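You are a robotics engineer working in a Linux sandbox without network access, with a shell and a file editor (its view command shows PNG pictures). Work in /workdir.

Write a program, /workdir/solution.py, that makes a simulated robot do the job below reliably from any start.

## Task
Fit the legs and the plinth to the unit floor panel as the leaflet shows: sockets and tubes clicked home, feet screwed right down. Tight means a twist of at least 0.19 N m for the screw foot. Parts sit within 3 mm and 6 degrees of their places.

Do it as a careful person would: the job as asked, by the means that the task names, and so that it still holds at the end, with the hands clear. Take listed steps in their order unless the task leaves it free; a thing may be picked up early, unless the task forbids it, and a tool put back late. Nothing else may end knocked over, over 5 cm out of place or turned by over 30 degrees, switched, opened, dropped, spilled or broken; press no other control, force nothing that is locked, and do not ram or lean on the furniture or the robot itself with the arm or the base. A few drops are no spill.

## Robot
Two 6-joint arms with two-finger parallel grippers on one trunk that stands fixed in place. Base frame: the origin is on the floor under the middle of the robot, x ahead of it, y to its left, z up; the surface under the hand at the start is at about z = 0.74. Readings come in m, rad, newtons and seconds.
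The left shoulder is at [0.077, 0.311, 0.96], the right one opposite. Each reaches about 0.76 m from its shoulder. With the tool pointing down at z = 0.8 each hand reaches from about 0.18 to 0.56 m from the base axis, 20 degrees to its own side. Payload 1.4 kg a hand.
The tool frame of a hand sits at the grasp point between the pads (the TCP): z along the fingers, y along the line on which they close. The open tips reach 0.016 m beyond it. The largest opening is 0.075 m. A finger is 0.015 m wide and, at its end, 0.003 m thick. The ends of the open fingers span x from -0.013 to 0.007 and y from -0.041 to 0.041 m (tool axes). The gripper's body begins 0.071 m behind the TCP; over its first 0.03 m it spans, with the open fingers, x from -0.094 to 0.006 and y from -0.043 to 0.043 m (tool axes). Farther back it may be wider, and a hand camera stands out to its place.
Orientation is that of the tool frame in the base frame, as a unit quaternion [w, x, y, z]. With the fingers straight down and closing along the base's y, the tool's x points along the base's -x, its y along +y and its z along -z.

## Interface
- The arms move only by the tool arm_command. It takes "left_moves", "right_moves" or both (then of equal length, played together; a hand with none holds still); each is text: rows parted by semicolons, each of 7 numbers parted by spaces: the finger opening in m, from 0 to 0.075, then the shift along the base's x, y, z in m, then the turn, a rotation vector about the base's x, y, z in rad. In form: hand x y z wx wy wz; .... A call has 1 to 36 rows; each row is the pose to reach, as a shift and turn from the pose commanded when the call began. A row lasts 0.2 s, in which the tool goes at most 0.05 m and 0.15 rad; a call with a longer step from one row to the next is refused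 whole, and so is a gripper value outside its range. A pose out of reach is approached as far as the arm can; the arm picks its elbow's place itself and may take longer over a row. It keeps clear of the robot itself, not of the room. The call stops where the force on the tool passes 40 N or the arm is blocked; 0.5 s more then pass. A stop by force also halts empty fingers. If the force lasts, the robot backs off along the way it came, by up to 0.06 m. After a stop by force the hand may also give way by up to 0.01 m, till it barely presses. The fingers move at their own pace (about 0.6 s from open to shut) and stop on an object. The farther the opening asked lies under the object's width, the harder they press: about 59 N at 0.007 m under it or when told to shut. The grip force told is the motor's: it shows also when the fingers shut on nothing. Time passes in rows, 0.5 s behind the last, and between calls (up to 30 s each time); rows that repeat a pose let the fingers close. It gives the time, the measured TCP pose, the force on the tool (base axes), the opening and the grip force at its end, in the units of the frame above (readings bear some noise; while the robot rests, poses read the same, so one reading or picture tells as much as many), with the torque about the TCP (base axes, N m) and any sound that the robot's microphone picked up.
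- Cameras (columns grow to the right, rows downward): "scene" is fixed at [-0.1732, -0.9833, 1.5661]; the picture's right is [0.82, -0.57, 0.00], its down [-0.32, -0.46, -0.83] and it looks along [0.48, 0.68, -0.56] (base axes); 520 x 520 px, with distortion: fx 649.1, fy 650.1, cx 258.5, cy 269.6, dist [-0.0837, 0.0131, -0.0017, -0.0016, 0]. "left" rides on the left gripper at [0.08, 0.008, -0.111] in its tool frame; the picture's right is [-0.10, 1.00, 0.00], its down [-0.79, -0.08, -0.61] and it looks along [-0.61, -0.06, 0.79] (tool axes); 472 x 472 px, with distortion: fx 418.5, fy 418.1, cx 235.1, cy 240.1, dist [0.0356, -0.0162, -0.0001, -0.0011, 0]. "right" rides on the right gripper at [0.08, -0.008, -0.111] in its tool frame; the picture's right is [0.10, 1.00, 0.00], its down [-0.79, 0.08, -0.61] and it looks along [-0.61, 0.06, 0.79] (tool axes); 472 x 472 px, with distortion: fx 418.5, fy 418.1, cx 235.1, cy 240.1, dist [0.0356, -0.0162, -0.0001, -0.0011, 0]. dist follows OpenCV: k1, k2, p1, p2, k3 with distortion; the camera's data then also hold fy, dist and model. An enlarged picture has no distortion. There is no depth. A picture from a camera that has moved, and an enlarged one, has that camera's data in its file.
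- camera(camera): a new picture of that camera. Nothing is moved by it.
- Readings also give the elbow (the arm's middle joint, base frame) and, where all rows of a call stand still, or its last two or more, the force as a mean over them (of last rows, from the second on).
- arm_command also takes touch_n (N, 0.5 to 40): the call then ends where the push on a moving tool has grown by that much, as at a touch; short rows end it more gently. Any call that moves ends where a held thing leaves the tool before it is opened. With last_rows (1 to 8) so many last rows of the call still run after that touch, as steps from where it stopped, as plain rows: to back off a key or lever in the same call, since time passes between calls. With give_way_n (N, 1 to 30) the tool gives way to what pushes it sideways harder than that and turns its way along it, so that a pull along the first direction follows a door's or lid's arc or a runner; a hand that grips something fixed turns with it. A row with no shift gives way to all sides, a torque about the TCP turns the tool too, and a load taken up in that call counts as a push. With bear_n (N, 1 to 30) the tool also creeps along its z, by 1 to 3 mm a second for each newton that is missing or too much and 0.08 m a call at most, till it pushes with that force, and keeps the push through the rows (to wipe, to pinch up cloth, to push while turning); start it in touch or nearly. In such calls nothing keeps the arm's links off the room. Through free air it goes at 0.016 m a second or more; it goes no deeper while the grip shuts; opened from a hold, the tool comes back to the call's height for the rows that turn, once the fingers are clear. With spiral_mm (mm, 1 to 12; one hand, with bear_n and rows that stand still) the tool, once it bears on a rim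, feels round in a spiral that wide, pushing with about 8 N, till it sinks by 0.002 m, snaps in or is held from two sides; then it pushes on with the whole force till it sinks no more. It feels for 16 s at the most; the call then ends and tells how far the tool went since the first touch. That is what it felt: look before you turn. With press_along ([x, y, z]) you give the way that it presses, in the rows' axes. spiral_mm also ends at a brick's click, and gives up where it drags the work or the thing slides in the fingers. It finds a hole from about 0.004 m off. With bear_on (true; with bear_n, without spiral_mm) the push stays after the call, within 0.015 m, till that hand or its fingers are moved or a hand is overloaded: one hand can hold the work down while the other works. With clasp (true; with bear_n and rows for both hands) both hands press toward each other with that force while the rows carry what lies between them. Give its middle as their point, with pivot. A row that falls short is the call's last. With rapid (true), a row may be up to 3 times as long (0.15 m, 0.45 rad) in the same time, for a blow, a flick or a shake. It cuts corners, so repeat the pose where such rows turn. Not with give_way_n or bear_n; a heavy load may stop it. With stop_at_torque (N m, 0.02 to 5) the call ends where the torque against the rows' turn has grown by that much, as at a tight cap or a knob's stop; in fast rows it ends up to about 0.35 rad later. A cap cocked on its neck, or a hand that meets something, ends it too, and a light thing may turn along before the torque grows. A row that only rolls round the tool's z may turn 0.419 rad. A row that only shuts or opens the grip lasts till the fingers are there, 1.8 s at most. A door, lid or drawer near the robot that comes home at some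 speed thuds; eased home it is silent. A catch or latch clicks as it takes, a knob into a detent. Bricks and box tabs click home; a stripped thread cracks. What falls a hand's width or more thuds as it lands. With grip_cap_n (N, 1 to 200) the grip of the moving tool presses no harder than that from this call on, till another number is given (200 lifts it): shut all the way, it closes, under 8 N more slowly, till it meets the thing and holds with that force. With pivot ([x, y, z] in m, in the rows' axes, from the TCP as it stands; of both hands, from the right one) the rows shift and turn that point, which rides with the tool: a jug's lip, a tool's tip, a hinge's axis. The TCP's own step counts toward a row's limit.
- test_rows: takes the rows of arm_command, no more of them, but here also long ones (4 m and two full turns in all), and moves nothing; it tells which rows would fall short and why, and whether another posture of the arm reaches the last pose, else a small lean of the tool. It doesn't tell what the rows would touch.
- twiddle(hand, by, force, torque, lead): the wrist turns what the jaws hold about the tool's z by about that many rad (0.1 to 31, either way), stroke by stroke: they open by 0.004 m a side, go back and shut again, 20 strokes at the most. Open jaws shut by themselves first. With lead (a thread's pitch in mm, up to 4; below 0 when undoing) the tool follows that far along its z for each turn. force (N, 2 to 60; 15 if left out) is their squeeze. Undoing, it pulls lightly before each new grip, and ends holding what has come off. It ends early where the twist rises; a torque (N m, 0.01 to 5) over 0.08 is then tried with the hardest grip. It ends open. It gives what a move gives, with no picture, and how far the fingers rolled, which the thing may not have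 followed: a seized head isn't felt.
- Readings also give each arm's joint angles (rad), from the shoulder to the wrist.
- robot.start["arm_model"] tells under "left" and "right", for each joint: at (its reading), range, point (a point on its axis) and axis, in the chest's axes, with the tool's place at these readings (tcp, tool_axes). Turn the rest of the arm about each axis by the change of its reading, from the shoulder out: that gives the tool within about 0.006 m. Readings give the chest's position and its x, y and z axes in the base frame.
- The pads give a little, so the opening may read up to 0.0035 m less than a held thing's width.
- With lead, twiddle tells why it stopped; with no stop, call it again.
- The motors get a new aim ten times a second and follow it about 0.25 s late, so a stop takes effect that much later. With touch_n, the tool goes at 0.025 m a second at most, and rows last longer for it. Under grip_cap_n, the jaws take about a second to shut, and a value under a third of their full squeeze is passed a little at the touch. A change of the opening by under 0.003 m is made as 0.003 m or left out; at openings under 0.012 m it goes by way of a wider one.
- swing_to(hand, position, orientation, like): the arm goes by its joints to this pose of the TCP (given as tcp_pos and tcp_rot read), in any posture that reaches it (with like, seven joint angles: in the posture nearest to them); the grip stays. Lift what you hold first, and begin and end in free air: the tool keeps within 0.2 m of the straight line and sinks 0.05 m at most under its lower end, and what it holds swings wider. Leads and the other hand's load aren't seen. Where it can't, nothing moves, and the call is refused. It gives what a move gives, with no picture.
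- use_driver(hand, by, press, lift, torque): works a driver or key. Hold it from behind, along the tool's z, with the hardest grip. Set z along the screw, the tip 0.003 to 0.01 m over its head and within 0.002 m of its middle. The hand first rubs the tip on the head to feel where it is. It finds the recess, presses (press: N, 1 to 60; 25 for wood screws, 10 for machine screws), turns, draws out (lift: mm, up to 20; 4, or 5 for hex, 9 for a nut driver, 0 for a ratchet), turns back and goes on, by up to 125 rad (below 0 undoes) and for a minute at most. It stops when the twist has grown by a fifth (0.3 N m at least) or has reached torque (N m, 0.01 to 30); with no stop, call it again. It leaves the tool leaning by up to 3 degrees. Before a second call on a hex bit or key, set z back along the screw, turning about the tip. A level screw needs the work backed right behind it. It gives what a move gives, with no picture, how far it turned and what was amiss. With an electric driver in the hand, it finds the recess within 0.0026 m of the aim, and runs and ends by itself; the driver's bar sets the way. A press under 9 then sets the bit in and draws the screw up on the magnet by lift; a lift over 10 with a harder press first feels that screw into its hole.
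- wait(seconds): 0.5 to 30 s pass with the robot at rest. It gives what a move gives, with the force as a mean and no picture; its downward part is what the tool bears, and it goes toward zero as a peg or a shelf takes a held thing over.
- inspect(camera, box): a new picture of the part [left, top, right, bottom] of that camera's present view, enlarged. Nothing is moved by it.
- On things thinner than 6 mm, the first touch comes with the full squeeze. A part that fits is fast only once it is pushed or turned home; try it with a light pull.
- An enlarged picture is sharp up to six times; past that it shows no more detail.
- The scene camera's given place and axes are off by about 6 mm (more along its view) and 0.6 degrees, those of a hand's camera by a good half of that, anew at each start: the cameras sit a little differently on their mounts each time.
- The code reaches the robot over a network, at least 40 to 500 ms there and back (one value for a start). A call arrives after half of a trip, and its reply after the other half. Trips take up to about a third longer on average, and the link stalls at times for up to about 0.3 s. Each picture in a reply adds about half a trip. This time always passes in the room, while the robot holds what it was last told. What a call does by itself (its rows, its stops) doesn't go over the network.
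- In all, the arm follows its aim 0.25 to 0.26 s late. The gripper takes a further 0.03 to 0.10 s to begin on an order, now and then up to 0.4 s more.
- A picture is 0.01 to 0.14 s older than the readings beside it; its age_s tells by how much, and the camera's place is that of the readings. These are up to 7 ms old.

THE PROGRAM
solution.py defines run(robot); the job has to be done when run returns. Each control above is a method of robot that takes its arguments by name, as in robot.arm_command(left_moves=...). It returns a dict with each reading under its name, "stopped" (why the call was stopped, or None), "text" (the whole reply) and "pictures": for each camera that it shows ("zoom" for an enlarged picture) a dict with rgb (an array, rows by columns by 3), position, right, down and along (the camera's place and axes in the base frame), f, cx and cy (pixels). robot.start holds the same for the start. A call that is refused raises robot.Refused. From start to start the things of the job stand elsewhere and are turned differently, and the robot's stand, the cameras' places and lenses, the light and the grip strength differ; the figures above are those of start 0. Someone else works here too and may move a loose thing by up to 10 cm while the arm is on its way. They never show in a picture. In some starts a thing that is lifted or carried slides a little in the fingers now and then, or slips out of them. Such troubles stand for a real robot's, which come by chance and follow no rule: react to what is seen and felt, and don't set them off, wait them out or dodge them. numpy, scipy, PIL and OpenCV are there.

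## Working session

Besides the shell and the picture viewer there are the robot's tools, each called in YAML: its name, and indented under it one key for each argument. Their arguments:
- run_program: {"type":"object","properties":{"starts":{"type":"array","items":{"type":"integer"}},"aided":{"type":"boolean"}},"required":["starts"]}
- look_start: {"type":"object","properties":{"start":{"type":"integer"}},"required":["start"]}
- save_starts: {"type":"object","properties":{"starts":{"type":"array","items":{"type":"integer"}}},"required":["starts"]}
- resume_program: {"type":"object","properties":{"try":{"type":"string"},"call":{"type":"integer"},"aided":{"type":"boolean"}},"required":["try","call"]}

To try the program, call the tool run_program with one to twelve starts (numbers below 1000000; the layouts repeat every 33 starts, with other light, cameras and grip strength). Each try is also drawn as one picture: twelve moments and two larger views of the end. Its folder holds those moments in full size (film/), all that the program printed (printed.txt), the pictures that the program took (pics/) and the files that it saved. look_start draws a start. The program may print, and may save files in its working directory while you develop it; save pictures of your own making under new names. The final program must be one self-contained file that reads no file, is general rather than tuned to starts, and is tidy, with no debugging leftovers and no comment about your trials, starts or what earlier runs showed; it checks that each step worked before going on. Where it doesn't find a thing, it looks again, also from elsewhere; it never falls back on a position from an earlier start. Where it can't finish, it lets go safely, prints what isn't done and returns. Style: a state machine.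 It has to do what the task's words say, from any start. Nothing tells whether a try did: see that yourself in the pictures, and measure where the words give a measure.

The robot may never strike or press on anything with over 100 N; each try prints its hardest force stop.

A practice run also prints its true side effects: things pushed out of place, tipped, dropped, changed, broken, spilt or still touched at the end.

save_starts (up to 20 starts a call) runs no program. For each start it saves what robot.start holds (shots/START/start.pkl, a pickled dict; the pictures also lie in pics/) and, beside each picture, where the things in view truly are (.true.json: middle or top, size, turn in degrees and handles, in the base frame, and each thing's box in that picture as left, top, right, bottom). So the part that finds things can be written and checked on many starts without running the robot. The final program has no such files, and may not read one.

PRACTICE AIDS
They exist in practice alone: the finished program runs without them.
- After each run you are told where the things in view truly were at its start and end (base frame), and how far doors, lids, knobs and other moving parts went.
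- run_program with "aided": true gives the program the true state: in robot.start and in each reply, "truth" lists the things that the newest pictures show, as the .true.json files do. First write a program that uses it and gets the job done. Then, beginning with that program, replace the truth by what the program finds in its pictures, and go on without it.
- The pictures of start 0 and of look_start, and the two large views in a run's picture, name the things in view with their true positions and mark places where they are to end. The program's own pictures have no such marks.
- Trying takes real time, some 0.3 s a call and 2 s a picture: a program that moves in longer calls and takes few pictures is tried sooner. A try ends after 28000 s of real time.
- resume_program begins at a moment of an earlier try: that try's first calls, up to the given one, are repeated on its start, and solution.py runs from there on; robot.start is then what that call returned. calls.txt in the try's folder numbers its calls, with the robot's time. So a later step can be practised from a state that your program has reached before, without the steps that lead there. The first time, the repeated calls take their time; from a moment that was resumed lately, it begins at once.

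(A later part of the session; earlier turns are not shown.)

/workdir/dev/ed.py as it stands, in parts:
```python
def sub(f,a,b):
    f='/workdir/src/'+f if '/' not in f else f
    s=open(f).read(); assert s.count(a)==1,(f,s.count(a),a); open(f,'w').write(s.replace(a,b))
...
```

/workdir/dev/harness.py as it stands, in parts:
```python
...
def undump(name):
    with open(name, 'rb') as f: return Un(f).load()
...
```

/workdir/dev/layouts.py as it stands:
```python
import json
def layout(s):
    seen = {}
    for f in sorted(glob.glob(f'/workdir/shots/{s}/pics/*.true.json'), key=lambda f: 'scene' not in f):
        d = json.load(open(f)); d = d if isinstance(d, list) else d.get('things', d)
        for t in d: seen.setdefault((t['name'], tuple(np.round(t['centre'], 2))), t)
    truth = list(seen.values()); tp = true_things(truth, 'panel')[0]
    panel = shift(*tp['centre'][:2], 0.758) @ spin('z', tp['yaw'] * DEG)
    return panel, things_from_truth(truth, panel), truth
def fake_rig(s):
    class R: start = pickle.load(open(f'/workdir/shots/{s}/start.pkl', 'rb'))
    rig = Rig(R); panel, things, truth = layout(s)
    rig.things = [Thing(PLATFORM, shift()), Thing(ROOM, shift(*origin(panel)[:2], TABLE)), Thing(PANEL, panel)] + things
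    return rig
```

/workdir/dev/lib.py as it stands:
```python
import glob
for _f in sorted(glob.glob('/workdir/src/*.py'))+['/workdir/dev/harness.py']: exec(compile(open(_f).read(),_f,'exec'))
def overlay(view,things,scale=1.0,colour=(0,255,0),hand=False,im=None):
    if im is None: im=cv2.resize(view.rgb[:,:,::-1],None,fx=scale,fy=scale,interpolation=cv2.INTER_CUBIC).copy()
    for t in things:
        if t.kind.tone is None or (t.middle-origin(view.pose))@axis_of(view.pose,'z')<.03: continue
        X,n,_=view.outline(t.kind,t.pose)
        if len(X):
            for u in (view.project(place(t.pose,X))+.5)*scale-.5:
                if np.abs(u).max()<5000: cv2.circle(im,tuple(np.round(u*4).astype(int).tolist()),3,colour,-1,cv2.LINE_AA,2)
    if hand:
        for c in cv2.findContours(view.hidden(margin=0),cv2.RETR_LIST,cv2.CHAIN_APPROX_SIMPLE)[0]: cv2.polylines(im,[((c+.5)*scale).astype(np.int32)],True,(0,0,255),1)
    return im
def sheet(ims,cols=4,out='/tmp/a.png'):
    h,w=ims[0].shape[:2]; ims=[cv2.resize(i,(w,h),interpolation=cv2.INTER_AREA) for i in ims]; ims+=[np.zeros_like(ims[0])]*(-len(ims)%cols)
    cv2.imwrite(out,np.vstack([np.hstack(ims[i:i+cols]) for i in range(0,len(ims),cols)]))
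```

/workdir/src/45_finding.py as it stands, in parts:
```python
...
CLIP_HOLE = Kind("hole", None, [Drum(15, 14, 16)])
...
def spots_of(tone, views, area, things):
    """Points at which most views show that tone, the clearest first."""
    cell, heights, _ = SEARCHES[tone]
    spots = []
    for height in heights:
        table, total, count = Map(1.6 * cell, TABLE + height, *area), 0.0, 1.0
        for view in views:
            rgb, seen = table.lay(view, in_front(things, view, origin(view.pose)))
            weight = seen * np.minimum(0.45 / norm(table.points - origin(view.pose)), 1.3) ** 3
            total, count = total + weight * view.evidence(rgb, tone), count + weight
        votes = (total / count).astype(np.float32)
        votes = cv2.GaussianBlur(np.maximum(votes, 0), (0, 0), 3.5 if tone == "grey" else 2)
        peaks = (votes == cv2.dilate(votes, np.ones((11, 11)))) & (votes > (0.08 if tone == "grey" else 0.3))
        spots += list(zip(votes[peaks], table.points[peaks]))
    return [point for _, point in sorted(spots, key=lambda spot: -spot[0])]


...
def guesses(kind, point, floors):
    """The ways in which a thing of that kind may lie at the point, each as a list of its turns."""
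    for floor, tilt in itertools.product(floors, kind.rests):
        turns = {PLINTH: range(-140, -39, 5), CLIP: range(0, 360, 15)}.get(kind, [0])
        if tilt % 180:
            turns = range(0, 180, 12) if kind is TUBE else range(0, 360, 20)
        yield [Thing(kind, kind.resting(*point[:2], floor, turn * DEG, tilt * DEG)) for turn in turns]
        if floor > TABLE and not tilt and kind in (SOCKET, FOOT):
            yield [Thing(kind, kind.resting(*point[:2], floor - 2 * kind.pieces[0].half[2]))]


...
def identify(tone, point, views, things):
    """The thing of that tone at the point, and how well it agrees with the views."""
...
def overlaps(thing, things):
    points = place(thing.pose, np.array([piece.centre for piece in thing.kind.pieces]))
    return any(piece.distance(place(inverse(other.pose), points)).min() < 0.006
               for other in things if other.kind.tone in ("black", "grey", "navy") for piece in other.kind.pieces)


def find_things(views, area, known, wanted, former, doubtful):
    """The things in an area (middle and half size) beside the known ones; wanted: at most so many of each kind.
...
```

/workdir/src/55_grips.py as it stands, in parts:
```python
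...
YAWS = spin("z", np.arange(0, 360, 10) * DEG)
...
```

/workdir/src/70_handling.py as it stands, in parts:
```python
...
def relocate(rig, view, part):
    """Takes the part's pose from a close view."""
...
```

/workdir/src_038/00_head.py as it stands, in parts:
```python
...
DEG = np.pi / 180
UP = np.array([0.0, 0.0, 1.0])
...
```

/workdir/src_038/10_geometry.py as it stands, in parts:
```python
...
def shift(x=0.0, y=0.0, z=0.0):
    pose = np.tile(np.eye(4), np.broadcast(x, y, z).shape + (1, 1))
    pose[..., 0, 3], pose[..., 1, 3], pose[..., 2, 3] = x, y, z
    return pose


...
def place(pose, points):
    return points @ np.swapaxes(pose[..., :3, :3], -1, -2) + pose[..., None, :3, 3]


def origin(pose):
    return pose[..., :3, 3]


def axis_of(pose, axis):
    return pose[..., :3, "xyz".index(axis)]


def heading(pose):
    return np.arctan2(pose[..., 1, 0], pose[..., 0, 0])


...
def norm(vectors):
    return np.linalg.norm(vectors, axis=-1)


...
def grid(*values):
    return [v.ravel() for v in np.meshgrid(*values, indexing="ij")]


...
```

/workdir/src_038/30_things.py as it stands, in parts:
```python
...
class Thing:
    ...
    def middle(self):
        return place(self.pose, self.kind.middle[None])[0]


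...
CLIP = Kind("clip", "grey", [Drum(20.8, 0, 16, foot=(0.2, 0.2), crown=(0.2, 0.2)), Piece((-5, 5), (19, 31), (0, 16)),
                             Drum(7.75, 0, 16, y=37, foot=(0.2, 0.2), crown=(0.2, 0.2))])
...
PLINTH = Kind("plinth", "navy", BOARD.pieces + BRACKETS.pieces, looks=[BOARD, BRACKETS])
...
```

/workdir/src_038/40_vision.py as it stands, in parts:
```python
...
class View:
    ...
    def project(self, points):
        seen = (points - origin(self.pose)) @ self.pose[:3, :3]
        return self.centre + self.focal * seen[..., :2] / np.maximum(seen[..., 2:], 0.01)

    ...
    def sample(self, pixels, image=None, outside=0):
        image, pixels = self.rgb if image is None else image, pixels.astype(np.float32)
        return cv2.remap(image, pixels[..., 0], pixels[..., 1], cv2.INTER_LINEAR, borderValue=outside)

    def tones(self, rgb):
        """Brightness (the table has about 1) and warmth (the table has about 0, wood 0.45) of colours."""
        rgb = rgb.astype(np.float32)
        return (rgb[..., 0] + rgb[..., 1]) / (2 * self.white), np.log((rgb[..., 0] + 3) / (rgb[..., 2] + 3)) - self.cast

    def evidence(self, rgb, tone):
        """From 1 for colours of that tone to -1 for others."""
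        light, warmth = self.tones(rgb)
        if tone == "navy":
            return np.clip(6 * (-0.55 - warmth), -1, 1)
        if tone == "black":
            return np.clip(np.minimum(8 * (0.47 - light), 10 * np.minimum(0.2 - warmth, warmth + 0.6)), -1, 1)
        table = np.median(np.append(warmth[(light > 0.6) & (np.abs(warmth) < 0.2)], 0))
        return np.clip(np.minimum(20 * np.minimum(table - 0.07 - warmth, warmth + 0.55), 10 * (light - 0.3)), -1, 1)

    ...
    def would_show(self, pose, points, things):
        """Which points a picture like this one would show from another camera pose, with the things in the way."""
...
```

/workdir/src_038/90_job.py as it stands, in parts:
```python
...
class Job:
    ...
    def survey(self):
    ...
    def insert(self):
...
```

View /tmp/a.png

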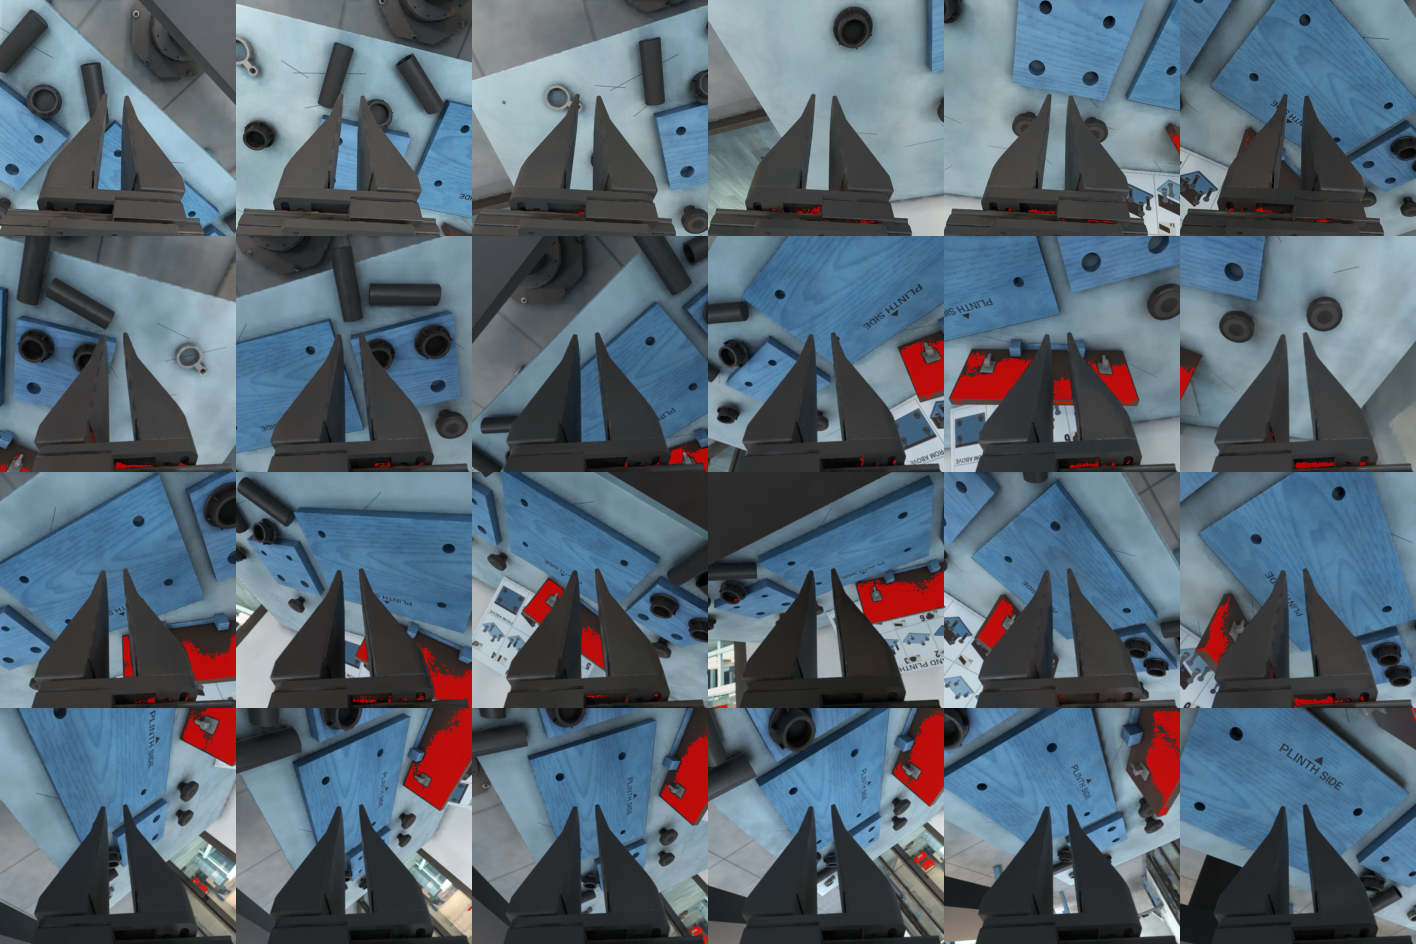

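```bash
cd /workdir && cat > dev/tone.py <<'E'
exec(open('/workdir/dev/lib.py').read()); exec(open('/workdir/dev/layouts.py').read())
import os
for f in sorted(glob.glob('runs/0*/survey_01*.pkl')):
    s=int(f.split('start')[1].split('/')[0])
    try: views,area,known,wanted,found=undump(f)
    except Exception as e: print(f,'bad'); continue
    panel,things,truth=layout(s%33); pl=[t for t in things if t.kind is PLINTH]
    if not pl: continue
    pts=place(pl[0].pose,np.column_stack(grid(np.r_[np.linspace(-.07,.07,8),-.135,.135],[0],np.linspace(.045,.1,5))))
    bl=np.array([t.middle for t in found if t.kind.tone=='black']); cl=np.vstack([place(t.pose,place(YAWS[::3],np.array([(.0185,0,.016)]))[:,0]) for t in found if t.kind is CLIP]+[np.zeros((0,3))])
    out=[]
    for P in (pts,bl,cl):
        W=[];L=[]
        for v in views:
            ok=v.would_show(v.pose,P,[])&(norm(P-origin(v.pose))<.55)&((P-origin(v.pose))@axis_of(v.pose,'z')>.05)
            if ok.any():
                l,w=v.tones(v.sample(v.project(P[ok])[None])[0]); W+=list(w); L+=list(l)
        out.append(f"w{np.percentile(W,[10,50,90]).round(2)} l{np.percentile(L,[10,50,90]).round(2)}" if W else '')
    print(f[5:16],*out)
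E
python3 dev/tone.py; cat > dev/tone2.py <<'E'
exec(open('/workdir/dev/lib.py').read())
for d in sorted(glob.glob('runs/03[0-9]_*')):
    W=[];L=[]
    for f in glob.glob(d+'/v_*relocate.pkl'):
        try: v,th=undump(f)
        except Exception: continue
        if th[0].kind.name!='plinth': continue
        P=place(th[0].pose,np.column_stack(grid(np.r_[np.linspace(-.07,.07,8),-.135,.135],[0],np.linspace(.045,.1,5)))); ok=v.would_show(v.pose,P,[])
        if ok.any(): l,w=v.tones(v.sample(v.project(P[ok])[None])[0]); W+=list(w); L+=list(l)
    if W: print(d[5:],np.percentile(W,[10,50,90]).round(2),np.percentile(L,[10,50,90]).round(2))
E
python3 dev/tone2.py
```

```text
034_start3/ w[-0.68 -0.64 -0.39] l[0.26 0.29 0.39] w[-0.21 -0.15 -0.06] l[0.17 0.25 0.37] w[-0.22 -0.16 -0.04] l[0.48 0.73 0.83]
035_start12 w[-0.76 -0.69 -0.5 ] l[0.24 0.29 0.39] w[-0.22 -0.16 -0.07] l[0.16 0.26 0.38] w[-0.24 -0.16  0.  ] l[0.51 0.75 0.8 ]
035_start23 w[-0.74 -0.68 -0.48] l[0.22 0.25 0.35] w[-0.24 -0.18 -0.1 ] l[0.14 0.26 0.38] w[-0.24 -0.19 -0.08] l[0.57 0.73 0.82]
035_start26 w[-0.64 -0.56 -0.42] l[0.22 0.24 0.3 ] w[-0.25 -0.15 -0.06] l[0.11 0.25 0.36] w[-0.25 -0.2  -0.14] l[0.59 0.71 0.83]
035_start12 [-0.75 -0.55 -0.23] [0.2  0.26 0.48]
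035_start15 [-0.67 -0.61 -0.55] [0.2  0.22 0.26]
035_start19 [-0.73 -0.5  -0.32] [0.2  0.32 0.52]
035_start3 [-0.68 -0.64 -0.6 ] [0.23 0.24 0.27]
035_start31 [-0.67 -0.57 -0.45] [0.2  0.25 0.31]
035_start8 [-0.68 -0.45 -0.19] [0.19 0.35 0.52]
036_start31 [-0.72 -0.66 -0.61] [0.2  0.2  0.22]
037_start31 [-0.72 -0.68 -0.62] [0.2  0.2  0.22]
038_start31 [-0.74 -0.67 -0.61] [0.2  0.2  0.21]
```

```bash
cd /workdir && cat > dev/tone.py <<'E'
exec(open('/workdir/dev/lib.py').read()); exec(open('/workdir/dev/layouts.py').read())
import os
for f in sorted(glob.glob('runs/0*/ck_00*survey.pkl')):
    s=int(f.split('start')[1].split('/')[0])
    try: job,_=undump(f); views=job.views
    except Exception as e: continue
    panel,things,truth=layout(s%33); pl=[t for t in things if t.kind is PLINTH]
    if not pl: continue
    pts=place(pl[0].pose,np.column_stack(grid(np.r_[np.linspace(-.07,.07,8),-.135,.135],[0],np.linspace(.045,.1,5))))
    bl=np.array([t.middle for t in things if t.kind.tone=='black'])
    out=[]
    for P in (pts,bl):
        W=[];L=[]
        for v in views:
            ok=v.would_show(v.pose,P,[])&(norm(P-origin(v.pose))<.55)&((P-origin(v.pose))@axis_of(v.pose,'z')>.05)
            if ok.any():
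                l,w=v.tones(v.sample(v.project(P[ok])[None])[0]); W+=list(w); L+=list(l)
        out.append(f"w{np.percentile(W,[20,50,80]).round(2)} l{np.percentile(L,[50,80]).round(2)}" if W else '')
    print(f[5:16],*out, {k:round(c,2) for k,c in job.rig.casts.items()})
E
python3 dev/tone.py
```

```text
022_start0/ w[-0.73 -0.69 -0.56] l[0.29 0.36] w[-0.19 -0.14 -0.08] l[0.25 0.36] {'right': 0.31, 'left': 0.29, 'scene': 0.3}
031_start1/ w[-0.72 -0.68 -0.6 ] l[0.25 0.29] w[-0.24 -0.2  -0.16] l[0.21 0.31] {'right': 0.24, 'left': 0.29, 'scene': 0.3}
031_start11 w[-0.76 -0.72 -0.69] l[0.26 0.27] w[-0.19 -0.12 -0.07] l[0.2 0.3] {'right': 0.36, 'left': 0.37, 'scene': 0.3}
031_start12 w[-0.75 -0.7  -0.51] l[0.29 0.38] w[-0.2  -0.15 -0.07] l[0.25 0.3 ] {'right': 0.34, 'left': 0.28, 'scene': 0.3}
031_start15 w[-0.72 -0.68 -0.64] l[0.27 0.28] w[-0.18 -0.14 -0.09] l[0.23 0.29] {'right': 0.34, 'left': 0.39, 'scene': 0.3}
031_start19 w[-0.78 -0.73 -0.68] l[0.25 0.27] w[-0.23 -0.17 -0.12] l[0.27 0.37] {'right': 0.37, 'left': 0.37, 'scene': 0.3}
031_start29 w[-0.66 -0.61 -0.53] l[0.25 0.3 ] w[-0.17 -0.12 -0.05] l[0.19 0.26] {'right': 0.34, 'left': 0.31, 'scene': 0.3}
031_start31 w[-0.72 -0.67 -0.55] l[0.25 0.3 ] w[-0.17 -0.14 -0.03] l[0.23 0.4 ] {'right': 0.35, 'left': 0.36, 'scene': 0.3}
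031_start4/ w[-0.77 -0.71 -0.52] l[0.27 0.36] w[-0.21 -0.16 -0.09] l[0.2  0.31] {'right': 0.25, 'left': 0.31, 'scene': 0.3}
031_start6/ w[-0.74 -0.71 -0.64] l[0.26 0.28] w[-0.18 -0.11 -0.05] l[0.21 0.29] {'right': 0.16, 'left': 0.24, 'scene': 0.3}
031_start7/ w[-0.7  -0.65 -0.6 ] l[0.26 0.27] w[-0.19 -0.14  0.01] l[0.26 0.38] {'right': 0.28, 'left': 0.27, 'scene': 0.3}
034_start29 w[-0.66 -0.61 -0.54] l[0.26 0.29] w[-0.18 -0.14 -0.06] l[0.19 0.26] {'right': 0.34, 'left': 0.31}
034_start3/ w[-0.67 -0.64 -0.58] l[0.29 0.31] w[-0.16 -0.11 -0.03] l[0.23 0.3 ] {'right': 0.34, 'left': 0.32}
035_start12 w[-0.75 -0.68 -0.56] l[0.31 0.37] w[-0.19 -0.15 -0.1 ] l[0.27 0.31] {'right': 0.31, 'left': 0.28}
035_start15 w[-0.72 -0.68 -0.64] l[0.27 0.28] w[-0.18 -0.15 -0.08] l[0.23 0.29] {'right': 0.34, 'left': 0.39}
035_start19 w[-0.75 -0.71 -0.66] l[0.26 0.28] w[-0.22 -0.17 -0.1 ] l[0.27 0.39] {'right': 0.36, 'left': 0.36}
035_start23 w[-0.73 -0.69 -0.51] l[0.26 0.32] w[-0.21 -0.17 -0.11] l[0.24 0.3 ] {'right': 0.33, 'left': 0.28}
035_start26 w[-0.63 -0.58 -0.51] l[0.25 0.28] w[-0.18 -0.13 -0.07] l[0.26 0.35] {'right': 0.19, 'left': 0.23}
035_start27 w[-0.72 -0.68 -0.62] l[0.26 0.28] w[-0.2  -0.16 -0.12] l[0.24 0.31] {'right': 0.33, 'left': 0.28}
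035_start3/ w[-0.68 -0.64 -0.56] l[0.29 0.31] w[-0.18 -0.1  -0.05] l[0.23 0.33] {'right': 0.34, 'left': 0.32}
035_start31 w[-0.72 -0.67 -0.56] l[0.25 0.29] w[-0.17 -0.14 -0.02] l[0.21 0.36] {'right': 0.35, 'left': 0.36}
035_start4/ w[-0.77 -0.71 -0.54] l[0.28 0.35] w[-0.21 -0.17 -0.09] l[0.23 0.32] {'right': 0.26, 'left': 0.31}
035_start8/ w[-0.72 -0.67 -0.47] l[0.26 0.33] w[-0.18 -0.16 -0.11] l[0.28 0.37] {'right': 0.26, 'left': 0.35}
```

```bash
cd /workdir && python3 - <<'E'
import sys; sys.path.insert(0,'dev')
from ed import sub, cut
sub('src/40_vision.py','''np.clip(6 * (-0.55 - warmth), -1, 1)''','''np.clip(np.minimum(8 * (-0.42 - warmth), 8 * (0.6 - light)), -1, 1)''')
sub('src/40_vision.py','''np.minimum(0.2 - warmth, warmth + 0.6)''','''np.minimum(0.2 - warmth, warmth + 0.5)''')
sub('src/45_finding.py','range(-140, -39, 5)','range(-150, 30, 5)')
E
cat > dev/sv.py <<'E'
# sv.py survey.pkl... : redo the finding
exec(open('/workdir/dev/lib.py').read())
for f in sys.argv[1:]:
    views,area,known,wanted,found=undump(f)
    known=[t for t in known if t not in found]
    new=find_things(views,area,known,wanted,[],None)
    print(f[5:],len(views),'wanted',sum(wanted.values()),'before',len(found),'now',len(new),[(t.middle.round(3),round(heading(t.pose)/DEG)) for t in new if t.kind is PLINTH])
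E
time python3 dev/sv.py runs/035_start26/survey_0116.pkl runs/035_start26/survey_0854.pkl runs/035_start12/survey_0116.pkl runs/035_start12/survey_0998.pkl runs/035_start23/survey_0116.pkl runs/034_start3/survey_01*; python3 dev/lg.py 035_start12 940 1000 plinth 200 | grep "\[(" | tail -1;  python3 dev/lg.py 035_start26 800 900 plinth 200 | grep "\[(" | tail -1
```

```text
  former []
035_start26/survey_0116.pkl 56 wanted 15 before 14 now 15 [(array([0.631, 0.152, 0.804]), -107)]
  former []
035_start26/survey_0854.pkl 20 wanted 1 before 0 now 1 [(array([0.632, 0.151, 0.803]), -108)]
  former []
035_start12/survey_0116.pkl 56 wanted 15 before 14 now 14 [(array([ 0.678, -0.09 ,  0.802]), -90)]
  former []
035_start12/survey_0998.pkl 20 wanted 1 before 0 now 0 []
  former []
035_start23/survey_0116.pkl 56 wanted 15 before 14 now 14 [(array([ 0.645, -0.15 ,  0.804]), -88)]
  former []
034_start3/survey_0116.pkl 56 wanted 15 before 14 now 14 [(array([ 0.661, -0.024,  0.804]), -67)]
     [([0.576, -0.005, 0.79], -9.0, 0), ([0.368, 0.026, 0.79], -6.0, 0), ([0.493, 0.043, 0.818], -9.0, 0)]
     [([0.504, 0.15, 0.79], -101.0, 0), ([0.492, -0.06, 0.79], -96.0, 0), ([0.63, 0.159, 0.805], -107.0, 0)]
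real	0m51.196s
user	0m50.694s
sys	0m0.320s
```

```bash
cd /workdir && cat > /tmp/d.py <<'E'
exec(open('/workdir/dev/lib.py').read())
views,area,known,wanted,found=undump('runs/035_start12/survey_0998.pkl')
ims=[]
for p in spots_of('navy',views,area,known)[:5]:
    q,t=identify('navy',p,views,known)
    print(p.round(3),round(q,2),t and (t.middle.round(3),round(heading(t.pose)/DEG),overlaps(t,known)),overlaps(Thing(CLIP_HOLE, shift(*p - 0.015 * UP)),known))
for f in ('035_start12','035_start23','034_start3'):
    views,area,known,wanted,found=undump(glob.glob(f'runs/{f}/survey_01*')[0]); print(f,{k.name:n-sum(t.kind is k for t in found) for k,n in wanted.items()})
E
python3 /tmp/d.py
```

```text
035_start12 {'socket': 0, 'tube': 0, 'clip': 0, 'foot': 1, 'plinth': 0}
035_start23 {'socket': 0, 'tube': 0, 'clip': 0, 'foot': 1, 'plinth': 0}
034_start3 {'socket': 0, 'tube': 1, 'clip': 0, 'foot': 0, 'plinth': 0}
```

```bash
cd /workdir && python3 - <<'E'
import sys; sys.path.insert(0,'dev')
from ed import sub, cut
sub('src/45_finding.py','(0.08 if tone == "grey" else 0.3)','(0.3 if tone == "black" else 0.08)')
E
python3 /tmp/d.py; python3 dev/sv.py runs/035_start26/survey_0116.pkl runs/035_start12/survey_0998.pkl; cat dev/build.sh; sed -n 1,64p dev/harness.py; sed -n 85,120p dev/harness.py
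```

```text
[0.46  0.067 0.8  ] 0.68 (array([0.507, 0.046, 0.809]), -10, False) False
035_start12 {'socket': 0, 'tube': 0, 'clip': 0, 'foot': 1, 'plinth': 0}
035_start23 {'socket': 0, 'tube': 0, 'clip': 0, 'foot': 1, 'plinth': 0}
034_start3 {'socket': 0, 'tube': 1, 'clip': 0, 'foot': 0, 'plinth': 0}
  former []
035_start26/survey_0116.pkl 56 wanted 15 before 14 now 15 [(array([0.631, 0.152, 0.804]), -107)]
  former []
035_start12/survey_0998.pkl 20 wanted 1 before 0 now 1 [(array([0.507, 0.046, 0.809]), -10)]
#!/bin/bash
# usage: build.sh final | build.sh [experiment.py ...]   (env CK=checkpoint, STOP=python expr)
cd /workdir
if [ "$1" = final ]; then python3 - <<'P'
import glob
t='\n\n'.join(open(f).read() for f in sorted(glob.glob('src/*.py')))
open('solution.py','w').write(''.join(l for l in t.splitlines(True) if not l.rstrip().endswith('# dev')))
P
else (for f in src/*.py; do cat $f; echo; done; cat dev/harness.py; echo "CK='$CK'; STOP='''${STOP:-False}'''; KEEP=${KEEP:-True}"; for f in "$@"; do cat dev/$f; done) > solution.py; fi
python3 -m py_compile solution.py

# ================================================================ DEV HARNESS
import pickle, time, os, sys, traceback
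np.set_printoptions(precision=4, suppress=True, linewidth=170)
class Spy:
    def __init__(s, robot):
        s.r = robot; s.start = robot.start; s.Refused = robot.Refused; s.log = []; s.truth = robot.start.get('truth'); s.clock = robot.start.get('clock', 0); s.n0 = 0; s.pics = 0
    def __getattr__(s, name):
        if name.startswith('__'): raise AttributeError(name)
        def call(**kw):
            r = getattr(s.r, name)(**kw)
            d = {k: v for k, v in r.items() if k != 'pictures'}
            s.log.append((name, kw, d)); s.clock = r.get('clock', s.clock); s.reply = r
            if r.get('truth'): s.truth = r['truth']
            if r.get('stopped') or 'out of reach' in r['text'] or 'heard' in r['text']:
                say('  !', name, r.get('stopped'), '|', ' '.join(l for l in r['text'].split('\n') if not l.startswith(('left_', 'right_', 'chest', 'clock', 'left joints', 'right joints')))[:300])
            return r
        return call
    @property
    def n(s): return s.n0 + len(s.log)
SPY = None
def say(*a):
    if SPY is None: return print(*a)
    line = f'[{SPY.n} {SPY.clock:.0f}s] ' + ' '.join(f'{x:.4f}' if isinstance(x, (float, np.floating)) else str(x) for x in a)
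    with open('trace.txt', 'a') as f: f.write(line + '\n')
class Pk(pickle.Pickler):
    def persistent_id(s, o):
        if isinstance(o, Spy): return ('spy',)
        if isinstance(o, np.ndarray) and o.dtype == np.uint8 and o.size > 1e5:
            import hashlib; h = hashlib.md5(o.tobytes()).hexdigest(); f = f'/workdir/cache/{h}.png'
            if not os.path.exists(f): cv2.imwrite(f, o)
            return ('im', f)
        if isinstance(o, type) and o.__name__ in globals() and globals()[o.__name__] is o: return ('g', o.__name__)
        if isinstance(o, Kind):
            for k, v in globals().items():
                if v is o: return ('g', k)
class Un(pickle.Unpickler):
    def persistent_load(s, p): return SPY if p[0] == 'spy' else cv2.imread(p[1], -1) if p[0] == 'im' else globals().get(p[1], Drum)
def dump(o, name):
    with open(name, 'wb') as f: Pk(f).dump(o)
def undump(name):
    with open(name, 'rb') as f: return Un(f).load()
def dev_run(robot, body):
    global SPY
    SPY = Spy(robot); t = time.process_time()
    try: body(SPY)
    except Exception: say(traceback.format_exc()); print(traceback.format_exc()[-600:])
    finally:
        pickle.dump(SPY.log, open('log.pkl', 'wb')); say('cpu', time.process_time() - t)
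def true_things(truth, name): return [t for t in truth if name in t['name']]
HOLDER_ = HOLDER
def things_from_truth(truth, panel):
    tp = true_things(truth, 'panel')[0]
    M = panel @ inverse(shift(*tp['centre'][:2], 0.758) @ spin('z', tp['yaw'] * DEG)); out = []
    for t in truth:
        kind = {'leg socket': SOCKET, 'leg tube': TUBE, 'screw foot': FOOT, 'plinth clip': CLIP, 'short navy plinth': PLINTH, 'leg parts holder': HOLDER_}.get(t['name'])
        if kind is None: continue
        T = M @ shift(*t['centre']) @ spin('z', t['yaw'] * DEG) @ spin('y', t['tilt'] * DEG) @ shift(*-kind.middle)
        out.append(Thing(kind, T))
    return out

KEEP = False
def keep(name, view, things):
    if SPY is not None and KEEP: dump((view, things), f'v_{SPY.n:04d}_{name}.pkl')
def job_loop(job, robot):
    while job.state != 'done':
        if job.state in ('choose', 'survey', 'recover', 'hang_plinth', 'check_plinth'): dump((job, robot.n), f'ck_{robot.n:04d}_{job.state}.pkl')
        if eval(STOP): break
        job.advance()
def run(robot): dev_run(robot, job_body)
```

```bash
cd /workdir && df -h . | tail -1; du -sh cache runs; dev/build.sh; cp -r src src_039
```

```text
/dev/vda        252G  5.9G   76G   8% /
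1.1G	cache
2.2G	runs
```

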